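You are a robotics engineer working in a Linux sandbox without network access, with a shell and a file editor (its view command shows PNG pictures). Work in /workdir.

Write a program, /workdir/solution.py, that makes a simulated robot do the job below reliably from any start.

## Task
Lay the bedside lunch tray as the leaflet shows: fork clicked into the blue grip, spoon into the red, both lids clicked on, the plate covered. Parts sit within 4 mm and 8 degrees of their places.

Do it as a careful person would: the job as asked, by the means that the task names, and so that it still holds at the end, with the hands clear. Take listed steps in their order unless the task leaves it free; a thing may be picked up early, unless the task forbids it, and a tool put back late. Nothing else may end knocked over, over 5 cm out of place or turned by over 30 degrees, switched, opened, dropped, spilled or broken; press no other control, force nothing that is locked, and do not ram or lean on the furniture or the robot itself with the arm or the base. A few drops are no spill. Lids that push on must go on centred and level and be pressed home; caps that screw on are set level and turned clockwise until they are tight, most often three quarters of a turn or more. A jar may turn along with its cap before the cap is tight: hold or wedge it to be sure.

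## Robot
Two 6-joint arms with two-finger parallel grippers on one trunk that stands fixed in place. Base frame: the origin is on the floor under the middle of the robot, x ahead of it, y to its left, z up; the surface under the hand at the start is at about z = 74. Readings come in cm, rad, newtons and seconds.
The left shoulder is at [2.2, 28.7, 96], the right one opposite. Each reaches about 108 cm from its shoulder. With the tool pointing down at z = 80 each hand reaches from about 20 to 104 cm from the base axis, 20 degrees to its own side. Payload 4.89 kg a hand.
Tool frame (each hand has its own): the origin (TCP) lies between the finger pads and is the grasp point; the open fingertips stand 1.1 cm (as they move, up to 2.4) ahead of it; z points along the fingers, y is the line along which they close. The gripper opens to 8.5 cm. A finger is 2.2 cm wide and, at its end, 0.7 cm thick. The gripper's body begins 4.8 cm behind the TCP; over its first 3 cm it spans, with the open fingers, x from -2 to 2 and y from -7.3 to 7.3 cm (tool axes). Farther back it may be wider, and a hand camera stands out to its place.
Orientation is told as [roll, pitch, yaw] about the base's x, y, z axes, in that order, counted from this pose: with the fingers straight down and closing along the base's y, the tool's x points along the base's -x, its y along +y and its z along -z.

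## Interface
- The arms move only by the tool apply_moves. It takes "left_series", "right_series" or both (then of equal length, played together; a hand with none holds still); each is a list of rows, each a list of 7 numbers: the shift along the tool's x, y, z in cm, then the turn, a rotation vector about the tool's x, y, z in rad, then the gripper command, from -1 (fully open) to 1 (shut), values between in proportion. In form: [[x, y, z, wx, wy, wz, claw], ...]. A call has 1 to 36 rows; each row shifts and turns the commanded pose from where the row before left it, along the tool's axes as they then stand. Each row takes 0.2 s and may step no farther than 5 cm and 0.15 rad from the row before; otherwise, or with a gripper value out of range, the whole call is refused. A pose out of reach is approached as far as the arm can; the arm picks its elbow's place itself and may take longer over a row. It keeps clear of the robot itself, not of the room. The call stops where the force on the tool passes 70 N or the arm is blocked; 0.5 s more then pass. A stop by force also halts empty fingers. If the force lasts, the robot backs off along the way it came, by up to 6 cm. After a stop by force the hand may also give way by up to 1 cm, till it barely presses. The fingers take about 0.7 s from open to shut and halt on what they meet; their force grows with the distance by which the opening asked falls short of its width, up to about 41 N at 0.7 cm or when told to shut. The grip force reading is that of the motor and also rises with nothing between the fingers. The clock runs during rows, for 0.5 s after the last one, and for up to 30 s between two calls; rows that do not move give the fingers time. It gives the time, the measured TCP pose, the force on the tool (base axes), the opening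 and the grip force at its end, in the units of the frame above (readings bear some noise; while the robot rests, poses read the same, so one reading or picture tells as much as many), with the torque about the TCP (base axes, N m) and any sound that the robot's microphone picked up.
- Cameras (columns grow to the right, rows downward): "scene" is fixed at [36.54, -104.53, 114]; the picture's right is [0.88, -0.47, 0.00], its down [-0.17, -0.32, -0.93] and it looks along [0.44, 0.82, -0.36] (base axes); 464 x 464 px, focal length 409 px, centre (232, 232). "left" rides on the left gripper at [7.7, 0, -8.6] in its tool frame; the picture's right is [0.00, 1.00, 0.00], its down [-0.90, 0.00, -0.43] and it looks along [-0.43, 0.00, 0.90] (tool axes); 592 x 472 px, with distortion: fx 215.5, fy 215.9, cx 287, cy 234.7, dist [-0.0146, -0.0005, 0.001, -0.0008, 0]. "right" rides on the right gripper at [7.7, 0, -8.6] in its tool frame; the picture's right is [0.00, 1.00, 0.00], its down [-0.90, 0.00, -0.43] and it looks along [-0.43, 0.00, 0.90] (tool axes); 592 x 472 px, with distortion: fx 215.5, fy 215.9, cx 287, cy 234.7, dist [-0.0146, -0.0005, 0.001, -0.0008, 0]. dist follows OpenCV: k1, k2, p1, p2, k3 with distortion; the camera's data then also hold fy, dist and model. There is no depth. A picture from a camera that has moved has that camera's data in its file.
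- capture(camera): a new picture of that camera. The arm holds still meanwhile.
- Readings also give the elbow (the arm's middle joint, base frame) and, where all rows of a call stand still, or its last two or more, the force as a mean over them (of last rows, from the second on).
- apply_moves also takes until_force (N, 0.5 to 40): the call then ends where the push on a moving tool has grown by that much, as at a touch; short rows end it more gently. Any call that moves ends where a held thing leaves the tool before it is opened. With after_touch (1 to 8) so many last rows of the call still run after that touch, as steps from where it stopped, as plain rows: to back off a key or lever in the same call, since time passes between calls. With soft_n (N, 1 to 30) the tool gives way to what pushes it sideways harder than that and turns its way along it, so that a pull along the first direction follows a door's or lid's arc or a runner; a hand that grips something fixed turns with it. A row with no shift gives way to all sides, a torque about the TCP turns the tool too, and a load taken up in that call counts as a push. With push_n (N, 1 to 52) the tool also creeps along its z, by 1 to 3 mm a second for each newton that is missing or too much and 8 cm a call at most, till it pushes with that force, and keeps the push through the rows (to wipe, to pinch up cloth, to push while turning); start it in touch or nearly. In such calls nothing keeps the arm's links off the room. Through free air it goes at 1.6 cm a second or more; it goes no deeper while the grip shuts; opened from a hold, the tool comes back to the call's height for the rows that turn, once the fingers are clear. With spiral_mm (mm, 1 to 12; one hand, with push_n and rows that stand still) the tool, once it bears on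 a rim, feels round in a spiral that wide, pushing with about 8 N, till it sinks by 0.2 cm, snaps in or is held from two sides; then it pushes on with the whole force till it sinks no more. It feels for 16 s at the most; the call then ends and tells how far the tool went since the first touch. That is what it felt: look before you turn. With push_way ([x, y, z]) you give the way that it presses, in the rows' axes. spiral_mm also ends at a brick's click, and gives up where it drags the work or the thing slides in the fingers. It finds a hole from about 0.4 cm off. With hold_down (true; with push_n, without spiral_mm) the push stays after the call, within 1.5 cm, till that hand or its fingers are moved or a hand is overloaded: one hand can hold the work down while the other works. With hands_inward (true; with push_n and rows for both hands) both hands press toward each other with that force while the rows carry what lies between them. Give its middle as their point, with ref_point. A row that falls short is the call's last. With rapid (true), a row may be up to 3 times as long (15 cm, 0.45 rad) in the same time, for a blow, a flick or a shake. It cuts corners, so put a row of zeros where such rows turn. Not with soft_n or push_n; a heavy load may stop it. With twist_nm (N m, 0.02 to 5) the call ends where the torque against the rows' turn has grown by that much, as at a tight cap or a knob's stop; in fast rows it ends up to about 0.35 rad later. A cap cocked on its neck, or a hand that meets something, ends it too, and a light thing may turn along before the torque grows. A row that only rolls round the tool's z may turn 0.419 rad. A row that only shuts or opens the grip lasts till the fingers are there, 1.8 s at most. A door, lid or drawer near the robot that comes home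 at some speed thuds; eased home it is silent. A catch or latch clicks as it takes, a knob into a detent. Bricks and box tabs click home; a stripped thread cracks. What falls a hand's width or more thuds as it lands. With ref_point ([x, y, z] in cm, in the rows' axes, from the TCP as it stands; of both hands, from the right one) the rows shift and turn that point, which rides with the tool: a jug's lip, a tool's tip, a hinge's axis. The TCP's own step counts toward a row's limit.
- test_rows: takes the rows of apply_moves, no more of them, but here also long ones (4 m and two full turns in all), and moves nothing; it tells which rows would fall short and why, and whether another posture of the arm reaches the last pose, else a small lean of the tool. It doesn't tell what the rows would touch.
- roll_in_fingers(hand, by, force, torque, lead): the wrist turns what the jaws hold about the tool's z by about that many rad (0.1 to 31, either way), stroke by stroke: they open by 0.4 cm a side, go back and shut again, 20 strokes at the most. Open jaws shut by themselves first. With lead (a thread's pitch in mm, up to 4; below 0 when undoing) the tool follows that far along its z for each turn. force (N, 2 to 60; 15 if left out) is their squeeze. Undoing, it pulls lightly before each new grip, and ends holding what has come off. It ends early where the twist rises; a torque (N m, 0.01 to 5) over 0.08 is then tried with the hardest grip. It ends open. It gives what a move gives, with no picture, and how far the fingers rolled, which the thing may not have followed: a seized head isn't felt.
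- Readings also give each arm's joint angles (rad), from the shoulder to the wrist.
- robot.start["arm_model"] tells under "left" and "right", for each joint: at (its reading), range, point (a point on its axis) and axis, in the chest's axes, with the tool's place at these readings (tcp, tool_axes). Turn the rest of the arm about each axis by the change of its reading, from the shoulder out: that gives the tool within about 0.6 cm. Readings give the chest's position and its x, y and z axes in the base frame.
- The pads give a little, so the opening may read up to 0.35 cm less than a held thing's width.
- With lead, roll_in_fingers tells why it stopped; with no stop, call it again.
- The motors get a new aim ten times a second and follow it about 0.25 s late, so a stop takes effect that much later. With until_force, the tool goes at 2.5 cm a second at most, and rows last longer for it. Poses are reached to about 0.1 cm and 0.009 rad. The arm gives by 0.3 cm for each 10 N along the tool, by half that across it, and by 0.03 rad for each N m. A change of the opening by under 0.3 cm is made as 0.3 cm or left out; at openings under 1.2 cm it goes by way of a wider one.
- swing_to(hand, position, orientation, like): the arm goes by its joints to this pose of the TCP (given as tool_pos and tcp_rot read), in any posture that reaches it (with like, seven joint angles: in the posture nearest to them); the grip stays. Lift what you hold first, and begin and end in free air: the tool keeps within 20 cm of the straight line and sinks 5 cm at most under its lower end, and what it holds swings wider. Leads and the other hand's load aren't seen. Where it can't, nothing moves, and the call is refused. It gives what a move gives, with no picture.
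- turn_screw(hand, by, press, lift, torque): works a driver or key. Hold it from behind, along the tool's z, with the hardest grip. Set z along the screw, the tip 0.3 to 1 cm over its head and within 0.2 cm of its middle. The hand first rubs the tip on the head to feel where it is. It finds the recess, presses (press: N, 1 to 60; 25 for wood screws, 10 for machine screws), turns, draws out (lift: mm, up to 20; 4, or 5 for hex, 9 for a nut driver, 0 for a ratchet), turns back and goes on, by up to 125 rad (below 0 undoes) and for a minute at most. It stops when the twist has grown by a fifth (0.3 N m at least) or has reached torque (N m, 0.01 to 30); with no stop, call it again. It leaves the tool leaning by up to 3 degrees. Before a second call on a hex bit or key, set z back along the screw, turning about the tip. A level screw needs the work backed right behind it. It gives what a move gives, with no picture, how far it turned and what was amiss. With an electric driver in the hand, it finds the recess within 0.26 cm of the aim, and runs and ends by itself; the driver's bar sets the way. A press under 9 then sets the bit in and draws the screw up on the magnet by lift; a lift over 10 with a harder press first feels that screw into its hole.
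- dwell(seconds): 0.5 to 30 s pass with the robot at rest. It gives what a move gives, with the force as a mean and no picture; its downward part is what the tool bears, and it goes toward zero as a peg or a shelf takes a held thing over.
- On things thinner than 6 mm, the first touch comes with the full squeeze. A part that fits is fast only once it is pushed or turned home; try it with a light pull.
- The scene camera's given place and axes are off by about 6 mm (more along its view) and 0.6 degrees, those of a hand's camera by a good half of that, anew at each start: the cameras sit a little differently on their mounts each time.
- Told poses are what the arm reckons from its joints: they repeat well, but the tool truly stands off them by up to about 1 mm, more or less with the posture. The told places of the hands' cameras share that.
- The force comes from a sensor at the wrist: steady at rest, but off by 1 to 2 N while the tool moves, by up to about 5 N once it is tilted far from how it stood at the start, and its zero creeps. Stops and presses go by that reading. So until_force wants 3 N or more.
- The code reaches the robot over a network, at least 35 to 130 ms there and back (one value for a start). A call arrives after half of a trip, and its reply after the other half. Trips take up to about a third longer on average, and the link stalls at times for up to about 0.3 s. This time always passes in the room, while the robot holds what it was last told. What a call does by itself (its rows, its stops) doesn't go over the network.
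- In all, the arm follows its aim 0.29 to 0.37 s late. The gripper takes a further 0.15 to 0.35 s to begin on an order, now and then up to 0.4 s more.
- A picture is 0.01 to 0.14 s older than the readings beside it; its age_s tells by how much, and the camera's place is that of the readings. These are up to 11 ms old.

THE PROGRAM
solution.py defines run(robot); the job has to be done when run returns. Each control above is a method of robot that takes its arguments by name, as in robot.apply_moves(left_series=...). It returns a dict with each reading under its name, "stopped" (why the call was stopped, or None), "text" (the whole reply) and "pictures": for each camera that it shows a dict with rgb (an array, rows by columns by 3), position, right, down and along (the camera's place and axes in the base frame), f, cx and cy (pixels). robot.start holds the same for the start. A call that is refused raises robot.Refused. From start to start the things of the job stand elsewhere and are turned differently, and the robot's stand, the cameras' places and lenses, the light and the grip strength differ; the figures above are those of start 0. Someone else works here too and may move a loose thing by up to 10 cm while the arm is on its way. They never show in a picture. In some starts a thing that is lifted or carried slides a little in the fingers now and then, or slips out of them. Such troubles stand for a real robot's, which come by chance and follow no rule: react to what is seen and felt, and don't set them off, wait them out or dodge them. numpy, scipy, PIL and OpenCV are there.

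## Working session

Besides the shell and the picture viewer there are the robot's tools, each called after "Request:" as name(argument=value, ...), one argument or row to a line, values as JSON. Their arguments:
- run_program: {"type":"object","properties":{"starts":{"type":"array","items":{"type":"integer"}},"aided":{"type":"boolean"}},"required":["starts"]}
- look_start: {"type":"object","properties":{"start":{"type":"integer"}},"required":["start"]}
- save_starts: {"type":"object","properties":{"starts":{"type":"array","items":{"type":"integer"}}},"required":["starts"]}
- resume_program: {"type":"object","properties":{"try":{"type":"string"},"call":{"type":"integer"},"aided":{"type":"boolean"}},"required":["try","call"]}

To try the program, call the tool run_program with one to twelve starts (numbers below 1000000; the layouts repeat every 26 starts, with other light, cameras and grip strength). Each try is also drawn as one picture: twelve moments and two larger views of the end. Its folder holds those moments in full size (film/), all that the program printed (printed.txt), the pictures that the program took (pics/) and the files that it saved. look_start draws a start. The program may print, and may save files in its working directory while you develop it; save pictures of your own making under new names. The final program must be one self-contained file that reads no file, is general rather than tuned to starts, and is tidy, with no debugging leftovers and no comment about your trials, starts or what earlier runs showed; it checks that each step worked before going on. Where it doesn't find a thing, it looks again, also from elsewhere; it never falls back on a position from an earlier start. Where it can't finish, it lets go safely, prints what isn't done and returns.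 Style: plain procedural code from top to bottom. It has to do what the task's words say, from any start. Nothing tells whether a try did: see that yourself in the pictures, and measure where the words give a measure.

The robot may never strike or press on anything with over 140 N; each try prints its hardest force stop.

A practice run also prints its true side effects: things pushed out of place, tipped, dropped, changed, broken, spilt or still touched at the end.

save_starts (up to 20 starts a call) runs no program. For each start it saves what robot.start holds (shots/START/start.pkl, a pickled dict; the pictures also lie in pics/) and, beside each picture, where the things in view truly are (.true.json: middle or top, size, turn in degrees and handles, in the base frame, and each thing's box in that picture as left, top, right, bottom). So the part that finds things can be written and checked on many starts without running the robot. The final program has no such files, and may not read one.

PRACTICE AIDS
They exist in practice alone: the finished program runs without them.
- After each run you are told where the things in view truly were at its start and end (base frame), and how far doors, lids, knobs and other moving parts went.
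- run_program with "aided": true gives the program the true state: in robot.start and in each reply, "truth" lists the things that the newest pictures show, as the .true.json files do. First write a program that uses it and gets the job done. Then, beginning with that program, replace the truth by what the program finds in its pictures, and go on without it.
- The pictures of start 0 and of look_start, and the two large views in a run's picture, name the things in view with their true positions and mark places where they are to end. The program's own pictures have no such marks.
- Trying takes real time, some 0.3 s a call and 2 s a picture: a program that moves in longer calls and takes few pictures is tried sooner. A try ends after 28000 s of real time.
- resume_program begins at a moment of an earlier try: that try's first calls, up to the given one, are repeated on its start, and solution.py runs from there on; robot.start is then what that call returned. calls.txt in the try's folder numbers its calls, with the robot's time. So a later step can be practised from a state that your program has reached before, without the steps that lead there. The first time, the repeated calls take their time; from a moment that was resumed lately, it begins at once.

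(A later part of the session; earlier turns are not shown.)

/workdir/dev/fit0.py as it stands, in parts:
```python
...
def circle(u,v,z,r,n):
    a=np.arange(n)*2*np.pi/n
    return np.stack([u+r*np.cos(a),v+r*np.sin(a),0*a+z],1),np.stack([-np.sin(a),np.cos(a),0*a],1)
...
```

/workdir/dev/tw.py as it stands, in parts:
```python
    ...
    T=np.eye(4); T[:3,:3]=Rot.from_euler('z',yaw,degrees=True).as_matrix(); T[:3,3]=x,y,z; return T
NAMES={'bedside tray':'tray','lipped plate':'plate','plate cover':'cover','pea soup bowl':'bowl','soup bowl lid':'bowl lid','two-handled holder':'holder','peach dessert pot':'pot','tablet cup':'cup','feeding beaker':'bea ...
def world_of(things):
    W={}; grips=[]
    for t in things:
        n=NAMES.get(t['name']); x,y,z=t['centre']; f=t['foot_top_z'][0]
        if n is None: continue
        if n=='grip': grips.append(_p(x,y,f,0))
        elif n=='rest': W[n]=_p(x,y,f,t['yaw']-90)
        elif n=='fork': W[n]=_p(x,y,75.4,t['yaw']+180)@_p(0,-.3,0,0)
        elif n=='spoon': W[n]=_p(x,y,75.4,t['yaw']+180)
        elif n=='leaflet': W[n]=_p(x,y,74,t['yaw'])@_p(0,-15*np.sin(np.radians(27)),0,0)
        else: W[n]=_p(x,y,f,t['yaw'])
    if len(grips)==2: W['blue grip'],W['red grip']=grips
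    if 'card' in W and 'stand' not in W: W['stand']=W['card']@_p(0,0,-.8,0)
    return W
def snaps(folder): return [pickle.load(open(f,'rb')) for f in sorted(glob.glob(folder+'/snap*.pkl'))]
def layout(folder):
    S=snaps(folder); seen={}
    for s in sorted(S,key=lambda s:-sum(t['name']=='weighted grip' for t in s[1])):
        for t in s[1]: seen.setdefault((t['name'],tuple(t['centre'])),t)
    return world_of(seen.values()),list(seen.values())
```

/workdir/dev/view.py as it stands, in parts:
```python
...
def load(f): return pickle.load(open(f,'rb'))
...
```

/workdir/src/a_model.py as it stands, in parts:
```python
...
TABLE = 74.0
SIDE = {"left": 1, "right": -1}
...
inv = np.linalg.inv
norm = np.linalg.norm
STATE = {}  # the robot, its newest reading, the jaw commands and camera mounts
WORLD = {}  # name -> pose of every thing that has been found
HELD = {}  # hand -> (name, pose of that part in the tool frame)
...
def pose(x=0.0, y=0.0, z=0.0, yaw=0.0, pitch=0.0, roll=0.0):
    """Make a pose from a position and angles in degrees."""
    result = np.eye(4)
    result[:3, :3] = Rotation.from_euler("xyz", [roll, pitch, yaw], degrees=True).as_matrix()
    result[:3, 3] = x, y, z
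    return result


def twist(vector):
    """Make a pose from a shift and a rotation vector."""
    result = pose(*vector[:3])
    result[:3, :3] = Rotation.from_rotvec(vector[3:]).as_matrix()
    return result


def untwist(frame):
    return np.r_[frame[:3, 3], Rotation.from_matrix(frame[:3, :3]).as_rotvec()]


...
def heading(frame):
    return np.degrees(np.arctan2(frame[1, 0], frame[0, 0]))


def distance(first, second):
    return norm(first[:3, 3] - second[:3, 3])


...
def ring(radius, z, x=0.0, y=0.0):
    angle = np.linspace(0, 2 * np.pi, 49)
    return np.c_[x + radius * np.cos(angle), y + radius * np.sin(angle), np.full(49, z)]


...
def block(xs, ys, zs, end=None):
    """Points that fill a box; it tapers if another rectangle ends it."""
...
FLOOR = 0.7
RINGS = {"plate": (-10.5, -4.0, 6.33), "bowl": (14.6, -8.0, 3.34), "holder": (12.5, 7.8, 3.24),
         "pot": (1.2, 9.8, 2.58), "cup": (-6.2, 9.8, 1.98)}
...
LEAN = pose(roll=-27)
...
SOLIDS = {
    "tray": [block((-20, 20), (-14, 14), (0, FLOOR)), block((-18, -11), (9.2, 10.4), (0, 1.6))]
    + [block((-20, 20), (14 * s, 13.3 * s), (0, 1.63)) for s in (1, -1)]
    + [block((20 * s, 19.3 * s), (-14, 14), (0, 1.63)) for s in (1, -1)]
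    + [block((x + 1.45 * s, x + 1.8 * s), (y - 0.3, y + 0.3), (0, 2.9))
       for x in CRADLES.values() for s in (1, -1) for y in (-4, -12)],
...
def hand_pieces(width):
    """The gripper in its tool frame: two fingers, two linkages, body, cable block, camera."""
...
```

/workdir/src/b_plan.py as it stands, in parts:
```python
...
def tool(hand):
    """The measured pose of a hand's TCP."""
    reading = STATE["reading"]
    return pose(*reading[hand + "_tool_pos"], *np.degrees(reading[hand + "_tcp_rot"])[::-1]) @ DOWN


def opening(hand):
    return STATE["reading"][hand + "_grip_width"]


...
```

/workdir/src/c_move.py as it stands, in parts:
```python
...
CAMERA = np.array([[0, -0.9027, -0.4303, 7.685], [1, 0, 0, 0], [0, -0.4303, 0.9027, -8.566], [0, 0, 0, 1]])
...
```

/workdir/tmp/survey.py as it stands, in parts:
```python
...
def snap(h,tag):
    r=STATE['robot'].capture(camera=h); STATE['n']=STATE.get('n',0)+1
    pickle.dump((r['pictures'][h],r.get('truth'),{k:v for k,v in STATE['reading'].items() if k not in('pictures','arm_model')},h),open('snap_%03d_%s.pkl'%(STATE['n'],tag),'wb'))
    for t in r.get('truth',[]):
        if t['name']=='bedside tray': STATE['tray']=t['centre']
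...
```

```bash
cd /workdir/src; cat > d_see.py <<'E'

# ------------------------------------------------------------------ vision

def chain(*corners):
    return np.array(corners, float)


def mirrored(z, *half):
    """A closed flat outline from its right half."""
    points = np.array([(x, y, z) for x, y in half], float)
    return np.r_[points, points[::-1] * [-1, 1, 1], points[:1]]


def around(radius, z, x=0.0, y=0.0):
    return ring(radius, z, x, y)[:48:8]


# Edges that show from any side above, besides a thing's silhouette.
LINES = {
    "tray": [chain((20 * s, -11.5, 1.6), (20 * s, 11.5, 1.6)) for s in (1, -1)]
    + [chain((-17.5, 14, 1.6), (17.5, 14, 1.6)), chain((-17.5, -14, 1.6), (-3, -14, 1.6)),
       chain((12, -14, 1.6), (17.5, -14, 1.6))],
    "leaflet": [place(LEAN, chain((-21, 0, 29.7), (-21, 0, 0), (21, 0, 0), (21, 0, 29.7), (-21, 0, 29.7)))],
    "blue grip": [ring(1.4, 10), ring(0.62, 10)],
    "red grip": [ring(1.4, 10), ring(0.62, 10)],
    "fork": [mirrored(0.2, (0.52, -6.6), (0.52, 1.5), (1.27, 2.9), (1.27, 4.0))]
    + [chain((x + s, 4.2, 0.3), (x + s, 7.2, 0.6)) for x in (-1.08, -0.36, 0.36, 1.08) for s in (-0.12, 0.12)],
    "spoon": [chain((0.52, 1.3, 0.2), (0.52, -6.6, 0.2), (-0.52, -6.6, 0.2), (-0.52, 1.3, 0.2)),
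              ring(1.68, 0.3) * [1, 1.55, 1] + [0, 4.0, 0]],
    "pot": [ring(2.6, 4.4)],
    "cup": [ring(2.0, 3.0), ring(1.72, 3.0)],
    "card": [chain((-3, 0, 1.3), (-3, 0, 5), (3, 0, 5), (3, 0, 1.3))],
    "plate": [ring(8.3, 3.2)] + [ring(2.1, 1.6, x, y) for x, y in ((3.0, 1.1), (-2.45, 2.05), (-0.55, -3.15))],
    "cover": [ring(8.8, 0.7)],
    "bowl": [ring(4.2, 4.7), ring(3.77, 4.7)],
    "bowl lid": [ring(4.55, 0.7)],
    "holder": [ring(2.9, 5.0), ring(2.55, 5.0)]
    + [chain((3.1 * s, y, 4.5), (5.6 * s, y, 4.5)) for s in (1, -1) for y in (-0.4, 0.4)],
    "beaker": [ring(2.45, 9.2), ring(2.1, 9.2)],
    "spout lid": [ring(2.8, 0.8), ring(0.7, 3.4, y=-1.4)],
}
RIDGES = [ring(radius, 1.2, x, y) for x, y, radius in RINGS.values()]

# Hue and its leeway in degrees, least and most saturation.
COLOURS = {"red": (-1, 9, 0.55, 1), "maroon": (-10, 20, 0.17, 0.6), "orange": (29, 8, 0.42, 1),
           "yellow": (52, 10, 0.4, 1), "green": (72, 17, 0.3, 1), "blue": (223, 10, 0.47, 1),
           "tan": (32, 7, 0.2, 0.42), "brown": (26, 6, 0.35, 0.65), "pale": (0, 180, 0, 0.27)}
SPINE = chain(*((0, 0, z) for z in (1, 3, 5, 7, 9)))

# Points of each thing that show a known colour.
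SPOTS = {
    "tray": {"tan": block((-17, 17), (-11, 11), (FLOOR, FLOOR))[::71]},
    "leaflet": {"pale": place(LEAN, block((-20, 20), (0, 0), (1, 28))[::211])},
    "blue grip": {"blue": SPINE},
    "red grip": {"red": SPINE},
    "fork": {"pale": chain(*((0, y, 0.2) for y in (-5, -3, -1, 1, 3)))},
    "spoon": {"pale": chain(*((0, y, 0.2) for y in (-5, -3, -1, 1, 3)))},
    "pot": {"orange": around(1.6, 3.2)},
    "cup": {"pale": around(1.2, 2.0)},
    "card": {"yellow": chain(*((x, 0, z) for x in (-2.3, 0, 2.3) for z in (2, 4.5)))},
    "plate": {"red": around(7.2, 2.0), "green": around(1, 2, 3.0, 1.1), "orange": around(1, 2, -2.45, 2.05)},
    "cover": {"maroon": np.r_[around(7.5, 1.8), around(3.5, 2.5)]},
    "bowl": {"green": around(1.4, 3.3), "pale": around(4.0, 4.7)},
    "bowl lid": {"maroon": around(3.4, 1.0)},
    "holder": {"blue": np.r_[around(2.0, 3.5), [(x, 0, 4.4) for x in (-5.3, -4, 4, 5.3)]]},
    "beaker": {"pale": SPINE},
    "spout lid": {"blue": around(2.0, 1.0)},
}


def photograph(hand):
    """Take a picture with a hand's camera and prepare it for matching."""
    picture = STATE["robot"].capture(camera=hand)["pictures"][hand]
    told = pose(*picture["position"])
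    told[:3, :3] = np.c_[picture["right"], picture["down"], picture["along"]]
    rgb = picture["rgb"].astype(np.float32)
    red, green, blue = cv2.split(rgb)
    tone = cv2.merge([(red + green + blue) / 3, red - blue, 1.2 * green - 0.6 * (red + blue)])
    smooth = cv2.GaussianBlur(tone, (0, 0), 0.8)
    dx, dy = (cv2.Sobel(smooth, -1, a, 1 - a, scale=0.125) / (smooth[..., :1] + 40) for a in (1, 0))
    power = (dx * dx + dy * dy).sum(2)
    noise = float(np.sqrt(np.median(power)))
    grain = np.dstack([(dx * dx - dy * dy).sum(2), 2 * (dx * dy).sum(2)]) / (power + (2 * noise + 0.01) ** 2)[..., None]
    nominal = tool(hand) @ CAMERA
    return {"hand": hand, "tool": tool(hand), "width": opening(hand),
            "camera": nominal @ twist(untwist(inv(nominal) @ told) / 2),
            "focal": np.array([picture["f"], picture["fy"]]), "middle": np.array([picture["cx"], picture["cy"]]),
            "lens": picture["dist"], "tone": tone, "grain": grain, "noise": noise,
            "hsv": cv2.cvtColor(cv2.GaussianBlur(rgb, (0, 0), 1) / 255, cv2.COLOR_RGB2HSV)}


def camera_of(view):
    return view["camera"] @ STATE["mount"][view["hand"]]


def project(view, points, camera=None):
    """Pixels of base-frame points; points behind or far beside the camera fall outside the picture."""
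    camera = camera_of(view) if camera is None else camera
    local = (points - camera[:3, 3]) @ camera[:3, :3]
    depth = np.maximum(local[..., 2], 0.05)
    x, y = local[..., 0] / depth, local[..., 1] / depth
    k1, k2, p1, p2, k3 = view["lens"]
    square = np.minimum(x * x + y * y, 5)
    gain = 1 + square * (k1 + square * (k2 + square * k3)) + 2 * np.clip(p1 * y + p2 * x, -0.1, 0.1)
    return np.stack([x * gain + p2 * square, y * gain + p1 * square], -1) * view["focal"] + view["middle"]


def lookup(image, pixels):
    """Values of an image at pixels; its border stands for all that lies outside."""
    columns = np.clip(pixels[..., 0] + 0.5, 0, image.shape[1] - 1).astype(int)
    return image[np.clip(pixels[..., 1] + 0.5, 0, image.shape[0] - 1).astype(int), columns]


def screen(view, name):
    """For each pixel, the height below which a point of this thing may be hidden there."""
    held = [part for part, _ in HELD.values()]
    pieces = [(place(view["tool"], piece), np.inf) for piece in hand_pieces(view["width"])]
    pieces += [(piece, piece[:, 2].max() - 0.8) for other, frame in WORLD.items()
               if other not in (name, "tray", "rest", "stand") and name not in held
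               for piece in (place(frame, piece) for piece in SOLIDS[other])]
    camera = camera_of(view)
    image = np.zeros(view["tone"].shape[:2], np.float32)
    for piece, top in sorted(pieces, key=lambda pair: pair[1]):
        piece = piece[(piece - camera[:3, 3]) @ camera[:3, 2] > 0.5]
        if len(piece):
            hull = cv2.convexHull(np.round(project(view, piece)).astype(np.int32))
            cv2.fillConvexPoly(image, hull, float(min(top, 1e3)))
    image[[0, -1]] = image[:, [0, -1]] = image[380:] = 1e3
    return cv2.dilate(image, np.ones((5, 5)))


def sample(lines, spacing):
    """Evenly spaced points on polylines, and a second point just ahead of each."""
    pairs = []
    for line in lines:
        marks = np.r_[0, np.cumsum(norm(np.diff(line, axis=0), axis=1))]
        count = max(2, int(marks[-1] / spacing))
        at = (np.arange(count) + 0.5) * marks[-1] / count + np.array([[0], [0.01]])
        pairs.append(np.stack([np.interp(at, marks, line[:, axis]) for axis in range(3)], -1))
    return np.concatenate(pairs, 1)


def spacing_for(name, count):
    return sum(norm(np.diff(line, axis=0), axis=1).sum() for line in LINES[name]) / count


def outline(name, frame, view):
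    """The edges of a thing as this view should show them, as polylines in its own frame."""
    if name in ("tray", "leaflet", "fork", "spoon"):
        return LINES[name]
    lines = [] if name in ("card", "cover", "bowl lid") else LINES[name][name == "spout lid":]
    for piece in SOLIDS[name][:1 if name == "holder" else None]:
        hull = cv2.convexHull(project(view, place(frame, piece)).astype(np.float32), returnPoints=False)[:, 0]
        lines = lines + [piece[np.r_[hull, hull[0]]]]
    return lines


def tint(view, colour):
    """How much each pixel looks like a colour, from 0 to 1."""
    if colour not in view:
        hue, leeway, least, most = COLOURS[colour]
        off = np.abs((view["hsv"][..., 0] - hue + 180) % 360 - 180) - leeway
        saturation = view["hsv"][..., 1]
        view[colour] = np.clip(1 - np.maximum(off / 8, np.maximum(least - saturation, saturation - most) / 0.12), 0, 1)
    return view[colour]


def colour_score(name, views, screens, frame, shifts):
    """Share of a thing's spots that show their colour, for each shift of its pose."""
    shares = []
    for colour, spots in SPOTS[name].items():
        points = place(frame, spots) + shifts[:, None]
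        total, seen = 0.0, 0.0
        for view, hidden in zip(views, screens):
            pixels = project(view, points)
            free = lookup(hidden, pixels) < points[..., 2]
            total, seen = total + (lookup(tint(view, colour), pixels) * free).sum(1), seen + free.sum(1)
        shares.append((total + 0.3) / (seen + 1))
    return np.mean(shares, 0)


def scan(name, views, screens, frames, radius, step):
    """Shift each of the poses over a grid; give the best separate fits, best first."""
    line = np.arange(-int(radius / step), int(radius / step) + 1) * step
    shifts = np.stack(np.meshgrid(line, line, [0.0]), -1).reshape(-1, 3)
    model = sample(LINES[name] + (RIDGES if name == "tray" else []), spacing_for(name, 32))
    grains = [cv2.GaussianBlur(view["grain"], (0, 0), np.clip(110 * step / (camera_of(view)[2, 3] - TABLE), 0.5, 5))
              for view in views]
    scores = np.zeros((len(frames), len(shifts)))
    for frame, score in zip(frames, scores):
        colour = colour_score(name, views, screens, frame, shifts)
        keep = colour > max(0.33, 0.6 * colour.max())
        points = place(frame, model)[:, None] + shifts[keep, None]
        total, seen = 0.0, 0.0
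        for view, hidden, grain in zip(views, screens, grains):
            pixels, ahead = project(view, points)
            dx, dy = np.moveaxis(ahead - pixels, -1, 0)
            edge = lookup(grain, pixels)
            edge = ((dy * dy - dx * dx) * edge[..., 0] - 2 * dx * dy * edge[..., 1]) / (dx * dx + dy * dy + 1e-12)
            free = lookup(hidden, pixels) < points[0, ..., 2]
            total, seen = total + (edge * free).sum(1), seen + free.sum(1)
        score[keep] = colour[keep] * total / (seen + 12)
    fits = []
    while len(fits) < 4 and scores.max() > 0:
        which, where = np.unravel_index(scores.argmax(), scores.shape)
        fits.append(pose(*shifts[where]) @ frames[which])
        scores[:, norm(shifts - shifts[where], axis=1) < 1.5] = 0
    return fits


def match(view, hidden, frame, model, window, ridge):
    """Find the picture's edge (or bright ridge) nearest to each model point, across its line.

    Gives the visible points, the pixels found, the normals there, weights and offsets in pixels.
    """
    points = place(frame, model)
    pixels, ahead = project(view, points)
    free = lookup(hidden, pixels) < points[0, :, 2]
    points, pixels, along = points[0, free], pixels[free], (ahead - pixels)[free]
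    along /= norm(along, axis=1, keepdims=True) + 1e-12
    across = along[:, ::-1] * [1, -1]
    camera = camera_of(view)
    scale = view["focal"][0] / ((points - camera[:3, 3]) @ camera[:3, 2])
    stretch = np.maximum(scale / 10, 1) if ridge else np.ones(len(points))
    steps = np.arange(-24, 25) * 0.5
    offsets = steps * stretch[:, None]
    grid = (pixels[:, None, None] + offsets[..., None, None] * across[:, None, None]
            + np.arange(-2, 3)[:, None] * along[:, None, None]).astype(np.float32)
    if len(points) == 0:
        return model[0, free], pixels, across, scale, scale
    profile = cv2.remap(view["tone"], grid.reshape(len(points), -1, 2), None, cv2.INTER_LINEAR)
    profile = profile.reshape(len(points), len(steps), 5, 3).mean(2)
    if ridge:
        strength = -12 * gaussian_filter1d(np.log(profile[..., 0] + 10), 2.6, order=2, mode="nearest")
    else:
        strength = 2 * norm(gaussian_filter1d(profile, 1.5, 1, order=1, mode="nearest"), axis=2)
        strength /= profile[:, 16:33, :1].mean(1) + 40
    left, middle, right = strength[:, :-2], strength[:, 1:-1], strength[:, 2:]
    peaks = (middle > left) & (middle >= right) & (lookup(hidden, grid[:, 1:-1, 2]) < points[:, 2:])
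    spots = offsets[:, 1:-1] + 0.25 * stretch[:, None] * (left - right) / np.minimum(left - 2 * middle + right, -1e-9)
    weights = peaks * np.maximum(middle, 0) ** 2 / (middle ** 2 + (1.5 * view["noise"] + 0.012) ** 2)
    reach = np.maximum(window * scale, 1.0)[:, None]
    best = np.arange(len(points)), np.argmax(weights * np.abs(middle) ** 0.3 * np.exp(-0.5 * (spots / reach) ** 2), 1)
    weights = weights[best] * (np.abs(spots[best]) < 3 * reach[:, 0])
    found = np.where(weights > 0, spots[best], 0)
    return model[0, free], pixels + found[:, None] * across, across, weights, found


def polish(name, views, screens, frame, spread, pivot=None, mount_spread=(0,) * 6, windows=(0.35, 0.2, 0.1, 0.05)):
    """Fit a pose to the edges; give it with the share of its visible edges that were found.

    spread says how far it may be off (shift, turn) along the pivot's axes; mount_spread
    says the same of the cameras, whose mounts are then fitted too.
    """
    pivot = pose(*frame[:3, 3]) if pivot is None else pivot
    spread = np.r_[spread, mount_spread, mount_spread].astype(float)
    free = np.flatnonzero(spread)
    mounts, change = dict(STATE["mount"]), np.zeros(18)

    def changed(values):
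        return (pivot @ twist(values[:6]) @ inv(pivot) @ frame,
                {hand: mounts[hand] @ twist(values[6 + 6 * k:12 + 6 * k]) for k, hand in enumerate(SIDE)})

    def misfit(values):
        trial, trial_mounts = changed(values)
        return np.concatenate([
            ((project(view, place(trial, points), view["camera"] @ trial_mounts[view["hand"]]) - found) * across).sum(1)
            for view, (points, found, across, _, _) in matches])

    for window in windows:
        current, STATE["mount"] = changed(change)
        matches = []
        for view, hidden in zip(views, screens):
            model = sample(outline(name, current, view), spacing_for(name, 90 if name == "tray" else 50))
            matches.append((view, match(view, hidden, current, model, window, False)))
            if name == "tray":
                matches.append((view, match(view, hidden, current, sample(RIDGES, 0.6), window, True)))
        weights = np.concatenate([found[3] for _, found in matches])
        for _ in range(3):
            errors = misfit(change)
            slopes = np.stack([misfit(change + 1e-4 * np.eye(18)[k]) - errors for k in free], 1) / 1e-4
            trust = weights / (1 + (errors / (0.5 + 6 * window)) ** 2)
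            change[free] -= np.linalg.solve((slopes.T * trust) @ slopes + np.diag(spread[free] ** -2),
                                            (slopes.T * trust) @ errors + change[free] / spread[free] ** 2)
    current, STATE["mount"] = changed(change)
    return current, (weights * np.exp(-0.5 * misfit(change) ** 2)).sum() / (len(weights) + 10)


TURNS = {"tray": range(0, 360, 4), "leaflet": range(-110, -69, 4), "fork": range(0, 360, 6), "spoon": range(0, 360, 6),
         "card": range(-180, 0, 10), "plate": range(0, 360, 20), "holder": range(0, 180, 10),
         "spout lid": range(0, 360, 15)}


def standing(name):
    """How far the pose of a thing on its feet may be off."""
    return 0.5, 0.5, 0, 0, 0, 0.15 if name in TURNS else 0


def find(name, views, frames, radius, step):
    """Search round the given poses; give the best pose and a grade from 0 to 1."""
    screens = [screen(view, name) for view in views]
    best, grade = None, 0.0
    for rough in scan(name, views, screens, frames, radius, step):
        turns = [rough @ pose(yaw=yaw) for yaw in ((-4, -2, 0, 2, 4) if name in TURNS else (0,))]
        for closer in scan(name, views, screens, turns, 1.4 * step, step / 3)[:1]:
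            frame, edges = polish(name, views, screens, closer, standing(name))
            score = edges * colour_score(name, views, screens, frame, np.zeros((1, 3)))[0]
            if score > grade:
                best, grade = frame, score
    return best, grade

E
cd ..; cat > dev/lib.py <<'E'
import sys,time,glob,pickle; sys.path[:0]=['/workdir','/workdir/dev']
import tw
exec(compile(''.join(open(f'/workdir/src/{n}.py').read() for n in('a_model','b_plan','c_move','d_see')),'SRC','exec'))
np.set_printoptions(suppress=True,linewidth=200,precision=3)
class Rep:
    def capture(s,camera): return dict(pictures={camera:s.p})
def reset():
    STATE.clear(); WORLD.clear(); HELD.clear()
    STATE.update(robot=Rep(),claw={},shoulder={h:np.array([6,42.*s,96]) for h,s in SIDE.items()},mount={h:np.eye(4) for h in SIDE})
def view_of(snap):
    p,t,l,h=snap[:4]; STATE['robot'].p=p; STATE['reading']=l; v=photograph(h); v['rgb']=p['rgb']; v['truth']=t; return v
def draw(v,items,scale=2,box=None,gain=1.3,hidden=None):
    im=np.clip(cv2.resize(v['rgb'][:,:,::-1],None,fx=scale,fy=scale,interpolation=cv2.INTER_CUBIC)*gain,0,255).astype(np.uint8); allp=[]
    if hidden is not None: im[cv2.resize(hidden,None,fx=scale,fy=scale,interpolation=0)>900,0]=160
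    for n,f in items:
        P=sample(outline(n,f,v)+(RIDGES if n=='tray' else []),spacing_for(n,60))[0]; uv=project(v,place(f,P)); allp.append(uv)
        for x,y in ((uv+.5)*scale-.5).round().astype(int):
            if 0<=x<im.shape[1] and 0<=y<im.shape[0]: cv2.circle(im,(int(x),int(y)),1,(0,255,0),-1)
    if box:
        c=np.clip(np.median(allp[0],0)*scale,box//2,[im.shape[1]-box//2,im.shape[0]-box//2]).astype(int); im=im[c[1]-box//2:c[1]+box//2,c[0]-box//2:c[0]+box//2].copy()
    return im
from view import grid
def wrap(a,p=360): return (a+p/2)%p-p/2
E
cat > dev/t_cal.py <<'E'
from lib import *
for s in map(int,sys.argv[1:]):
    reset(); d=f'/workdir/runs/019_start{s}'; V=[view_of(x) for x in tw.snaps(d)]; W,_=tw.layout(d); t=time.time()
    vs=[V[i] for i in(0,3,7,10)]; sc=[screen(v,'tray') for v in vs]
    f=scan('tray',vs,sc,[pose(70,0,TABLE,y) for y in range(0,360,10)],26,1.3)[0]
    f=scan('tray',vs,sc,[f@pose(yaw=y+k) for y in range(-6,7,2) for k in(0,180)],2,.4)[0]
    e0=(f-W['tray'])[:2,3]; t1=time.time()-t
    sc=[screen(v,'tray') for v in V]
    f,q=polish('tray',V,sc,f,(2,2,0,0,0,.1),mount_spread=(.5,.5,.5,.01,.01,.01),windows=(.8,.6,.4,.25,.15,.1,.05))
    WORLD['tray']=f
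    print(s,e0,(f-W['tray'])[:2,3],round(wrap(heading(f)-heading(W['tray'])),1),round(q,2),round(t1,1),round(time.time()-t,1),*[untwist(m) for m in STATE['mount'].values()])
    pickle.dump((STATE['mount'],f),open(d+'/cal.pkl','wb'))
E
cd dev; OMP_NUM_THREADS=1 python3 t_cal.py $(seq 0 11)
```

```text
Traceback (most recent call last):
  File "/workdir/dev/t_cal.py", line 5, in <module>
    f=scan('tray',vs,sc,[pose(70,0,TABLE,y) for y in range(0,360,10)],26,1.3)[0]
      ~~~~~~~~~~~~~~~~~~~~~~~~~~~~~~~~~~~~~~~~~~~~~~~~~~~~~~~~~~~~~~~~~~~~~~~^^^
IndexError: list index out of range
```

```bash
cd /workdir; sed -i 's/for piece in hand_pieces(view\["width"\])\]/for piece in hand_pieces(view["width"])[:5]]/' src/d_see.py; cd dev; export OMP_NUM_THREADS=1; python3 t_cal.py $(seq 0 11); python3 - <<'E'
from lib import *
ims=[]
for s,i in((3,4),(10,5),(7,2)):
    reset(); d=f'/workdir/runs/019_start{s}'; STATE['mount'],f=pickle.load(open(d+'/cal.pkl','rb')); v=view_of(tw.snaps(d)[i]); W,_=tw.layout(d)
    ims.append(draw(v,[('tray',f)]+[(n,W[n]) for n in W if n in LINES and n!='tray'],1.5,hidden=screen(v,'tray'),gain=1.1))
S=sorted(glob.glob('/workdir/runs/018_start12/snap*.pkl')); p,t,l=pickle.load(open(S[11],'rb')); reset(); v=view_of((p,t,l,'right')); ims.append(draw(v,[],1.5,hidden=screen(v,'tray')))
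grid(ims,2)
E
```

```text
0 [-0.7 -0.2] [0.033 0.065] 0.6 0.68 0.7 1.4 [ 0.459  0.363  0.857  0.005  0.006 -0.004] [ 0.154  0.28   0.521  0.013 -0.001  0.001]
1 [-0.7 -0.3] [ 0.075 -0.003] -0.0 0.81 0.9 1.6 [ 0.133  0.146  0.256  0.003  0.006 -0.001] [ 0.094  0.146 -0.275 -0.005  0.     0.002]
2 [0. 0.] [0.029 0.078] -0.1 0.77 0.9 1.6 [ 0.338 -0.03   0.574  0.006 -0.003 -0.004] [-0.359  0.168 -0.684  0.012  0.001 -0.   ]
3 [-0.3  0.1] [-0.037  0.002] 0.4 0.82 0.9 1.6 [-0.192 -0.241 -0.164 -0.002  0.001 -0.003] [ 0.032  0.273 -0.273  0.003  0.002 -0.   ]
4 [-0.6 -0.2] [ 0.039 -0.139] 0.0 0.8 0.8 1.6 [ 0.117  0.046  0.147 -0.002 -0.    -0.005] [ 0.259  0.017  0.442 -0.001  0.003 -0.002]
5 [-0.8  0.5] [-0.02   0.061] 0.1 0.8 0.8 1.6 [ 0.218  0.132 -0.124 -0.002  0.004 -0.005] [-0.074  0.068  0.247  0.003 -0.    -0.005]
6 [-0.6  0.1] [0.103 0.04 ] -0.0 0.81 0.9 1.6 [ 0.17   0.213 -0.093 -0.001 -0.003 -0.006] [-0.071 -0.168 -0.4    0.006  0.004 -0.   ]
7 [-0.6  0.1] [0.088 0.   ] -0.4 0.84 0.8 1.5 [ 0.069 -0.185 -0.191  0.003 -0.005  0.006] [ 0.069  0.121  0.567 -0.002  0.005 -0.002]
8 [-0.9  0.2] [0.087 0.048] 0.0 0.85 0.8 1.5 [-0.144 -0.09  -0.29   0.004  0.002  0.003] [-0.014  0.139 -0.648 -0.006  0.002 -0.003]
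9 [-0.8 -0.3] [-0.013 -0.152] -0.1 0.84 0.9 1.5 [ 0.202  0.34  -0.203 -0.002  0.003 -0.001] [ 0.047  0.116 -0.429  0.002 -0.     0.003]
10 [-0.3 -0.2] [-0.027 -0.099] 0.4 0.78 0.8 1.5 [ 0.213  0.256 -0.197  0.003  0.002  0.008] [-0.291 -0.009  0.66   0.004  0.007  0.001]
11 [-0.1 -0.4] [0.114 0.01 ] 0.3 0.79 0.9 1.6 [ 0.304 -0.223  0.571  0.001  0.007 -0.001] [-0.066  0.09  -0.204  0.003  0.002 -0.002]
```

View /workdir/tmp/a.png

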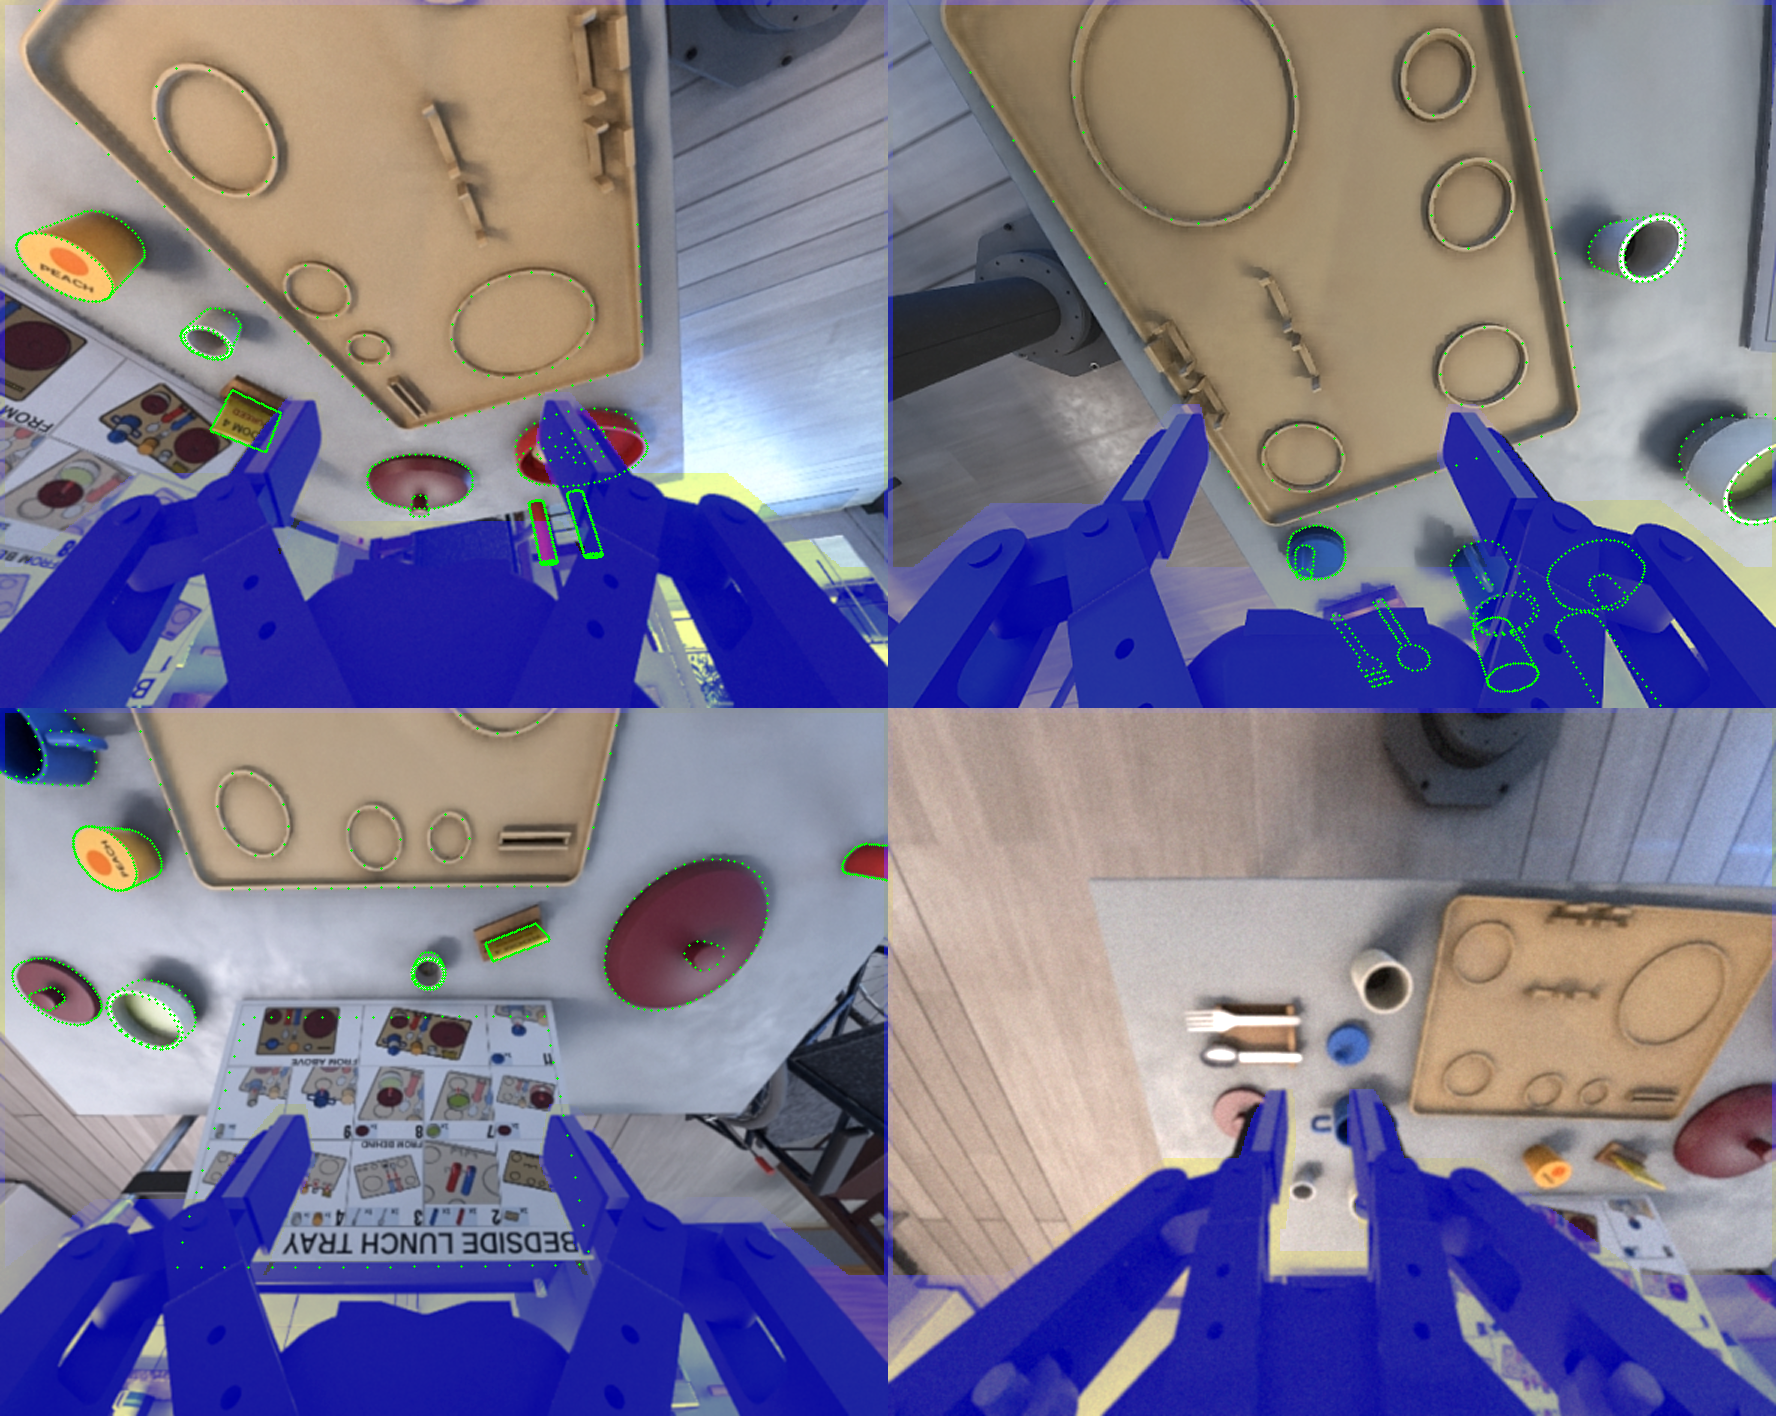

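```bash
cd /workdir/dev; export OMP_NUM_THREADS=1; sed -i 's/_p(0,-15\*np.sin(np.radians(27)),0,0)/_p(0,-9.65,0,0)/' tw.py; cat > t_find.py <<'E'
from lib import *
FOOT={'card':.8,'fork':1.4,'spoon':1.4}
ORDER=['leaflet','plate','cover','holder','bowl','bowl lid','spout lid','blue grip','red grip','pot','card','beaker','cup','fork','spoon']
for s in map(int,sys.argv[1:]):
    reset(); d=f'/workdir/runs/019_start{s}'; V=[view_of(x) for x in tw.snaps(d)]; W,_=tw.layout(d); t=time.time()
    STATE['mount'],WORLD['tray']=pickle.load(open(d+'/cal.pkl','rb')); out=[]
    vs=[V[i] for i in(0,1,2,3,7,8,9,10)]
    for n in ORDER:
        t0=time.time(); best=None,0
        if n=='leaflet': best=find(n,vs,[pose(102,-5,TABLE,y) for y in TURNS[n]],24,1.0)
        elif n in('fork','spoon'):  best=find(n,vs,[pose(62,-46,TABLE+1.4,y) for y in range(140,221,6)],18,0.4)
        else:
            for c in((77,-33),(77,30)):
                r=find(n,vs,[pose(*c,TABLE+FOOT.get(n,0),y) for y in TURNS.get(n,(0,))],36,0.7)
                if r[1]>best[1]: best=r
        f,g=best
        if f is None: out.append(n.upper()+' none'); continue
        WORLD[n]=f
        if n not in W: continue
        T=W[n] if 'grip' not in n else min((W['blue grip'],W['red grip']),key=lambda T:distance(T,f))
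        e=distance(T,f); a=wrap(heading(f)-heading(T),180 if n=='holder' else 360) if n in TURNS else 0
        out.append(f"{n[:2]+n.split()[-1][0]*(' ' in n)} {g:.2f}"+(f" !{e:.2f}" if e>.15 else '')+(f" !{a:.0f}d" if abs(a)>2 else '')+(f" {time.time()-t0:.0f}s" if time.time()-t0>4 else ''))
    print(s,'|'.join(out),round(time.time()-t),flush=True)
E
python3 t_find.py 0 1 2 3 4 5 > ../tmp/p1.txt 2>&1 & python3 t_find.py 6 7 8 9 10 11 > ../tmp/p2.txt 2>&1; wait; cat ../tmp/p1.txt ../tmp/p2.txt
```

```text
0 le 0.37 !1.34|pl 0.56 !0.15|co 0.48 !0.30|ho 0.45|bo 0.49 !0.21|bol 0.61 !0.41|spl 0.47 !0.16 !-89d|blg 0.73 !0.27|reg 0.73 !0.24|po 0.68 !0.27|ca 0.60|be 0.49|cu 0.62 !0.18|fo 0.51 !5.17|sp 0.59 !0.30 23
1 le 0.47 !0.23|pl 0.61 !-4d 4s|co 0.70|ho 0.62|bo 0.63|bol 0.66|spl 0.42 !-154d|blg 0.76|reg 0.73|po 0.70|ca 0.69|be 0.70|cu 0.74|fo 0.53 !5.05|sp 0.65 23
2 le 0.44 !0.18|pl 0.58 !0.17 !-4d|co 0.66 !0.22|ho 0.54|bo 0.64 !0.17|bol 0.38 !0.32|spl 0.49 !0.21 !-30d|blg 0.79 !0.20|reg 0.71|po 0.61|ca 0.64|be 0.58|cu 0.65 !0.20|fo 0.54 !5.00|sp 0.64 !0.29 22
3 pl 0.55 !3d 4s|co 0.74|ho 0.59|bo 0.49 !0.22|bol 0.68 !0.26|spl 0.43 !3d|blg 0.84|reg 0.79|po 0.56|ca 0.58|be 0.62|cu 0.70|fo 0.62|sp 0.67 24
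4 le 0.43 !0.45|pl 0.58 !0.20 !3d|co 0.59 !0.20|ho 0.56 !0.24|bo 0.58 !0.20|bol 0.67 !0.27|spl 0.60 !0.20 !2d|blg 0.79|reg 0.81|po 0.69 !0.17|ca 0.61 !0.21|be 0.67 !0.20|cu 0.66 !0.15|fo 0.59|sp 0.63 22
5 le 0.44 !0.30|pl 0.59 !0.15 !-3d|co 0.64 !0.24|ho 0.58 !0.17|bo 0.58|bol 0.64 !0.47|spl 0.51 !0.33 !-70d|blg 0.83 !0.20|reg 0.84 !0.27|po 0.56 !0.22|ca 0.62|be 0.62 !0.16|cu 0.77 !0.16|fo 0.72 !0.22|sp 0.70 !0.18 23
6 le 0.53 !0.26|pl 0.60 !-5d|co 0.72|ho 0.55|bo 0.59|bol 0.63 !0.30|spl 0.56|blg 0.82|reg 0.82 !0.15|po 0.67|ca 0.65 !0.17|be 0.55|cu 0.74|fo 0.67|sp 0.68 23
7 le 0.45 !0.28|pl 0.63 !4d|co 0.61|ho 0.61|bo 0.49|bol 0.67 !0.35|spl 0.56 !0.15|blg 0.83|reg 0.77|po 0.57|ca 0.62|be 0.63|cu 0.75|fo 0.59 !0.21|sp 0.70 23
8 le 0.44 !0.25|pl 0.61 !-4d|co 0.68|ho 0.59|bo 0.59|bol 0.72 !0.38|spl 0.56 !-4d|blg 0.84|reg 0.85|po 0.60|ca 0.59|be 0.66|cu 0.78|fo 0.72|sp 0.71 23
9 le 0.37 !0.69 !-3d|pl 0.67 !4d|co 0.63|ho 0.57 !0.17|bo 0.63 !0.16|bol 0.66|spl 0.55|blg 0.79|reg 0.80|po 0.49|ca 0.65|be 0.70|cu 0.77|fo 0.70|sp 0.71 !0.24 23
10 pl 0.60 !-4d|co 0.61 !0.16|ho 0.64|bo 0.55|bol 0.65 !0.34|spl 0.59 !0.21 !-3d|blg 0.81|reg 0.79|po 0.57|ca 0.63|be 0.72 !0.15|cu 0.75|fo 0.73|sp 0.79 23
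11 le 0.52 !3.96|pl 0.62|co 0.71|ho 0.66|bo 0.67|bol 0.71|spl 0.56 !49d|blg 0.83|reg 0.81|po 0.53|ca 0.50|be 0.66|cu 0.75|fo 0.66|sp 0.69 23
```

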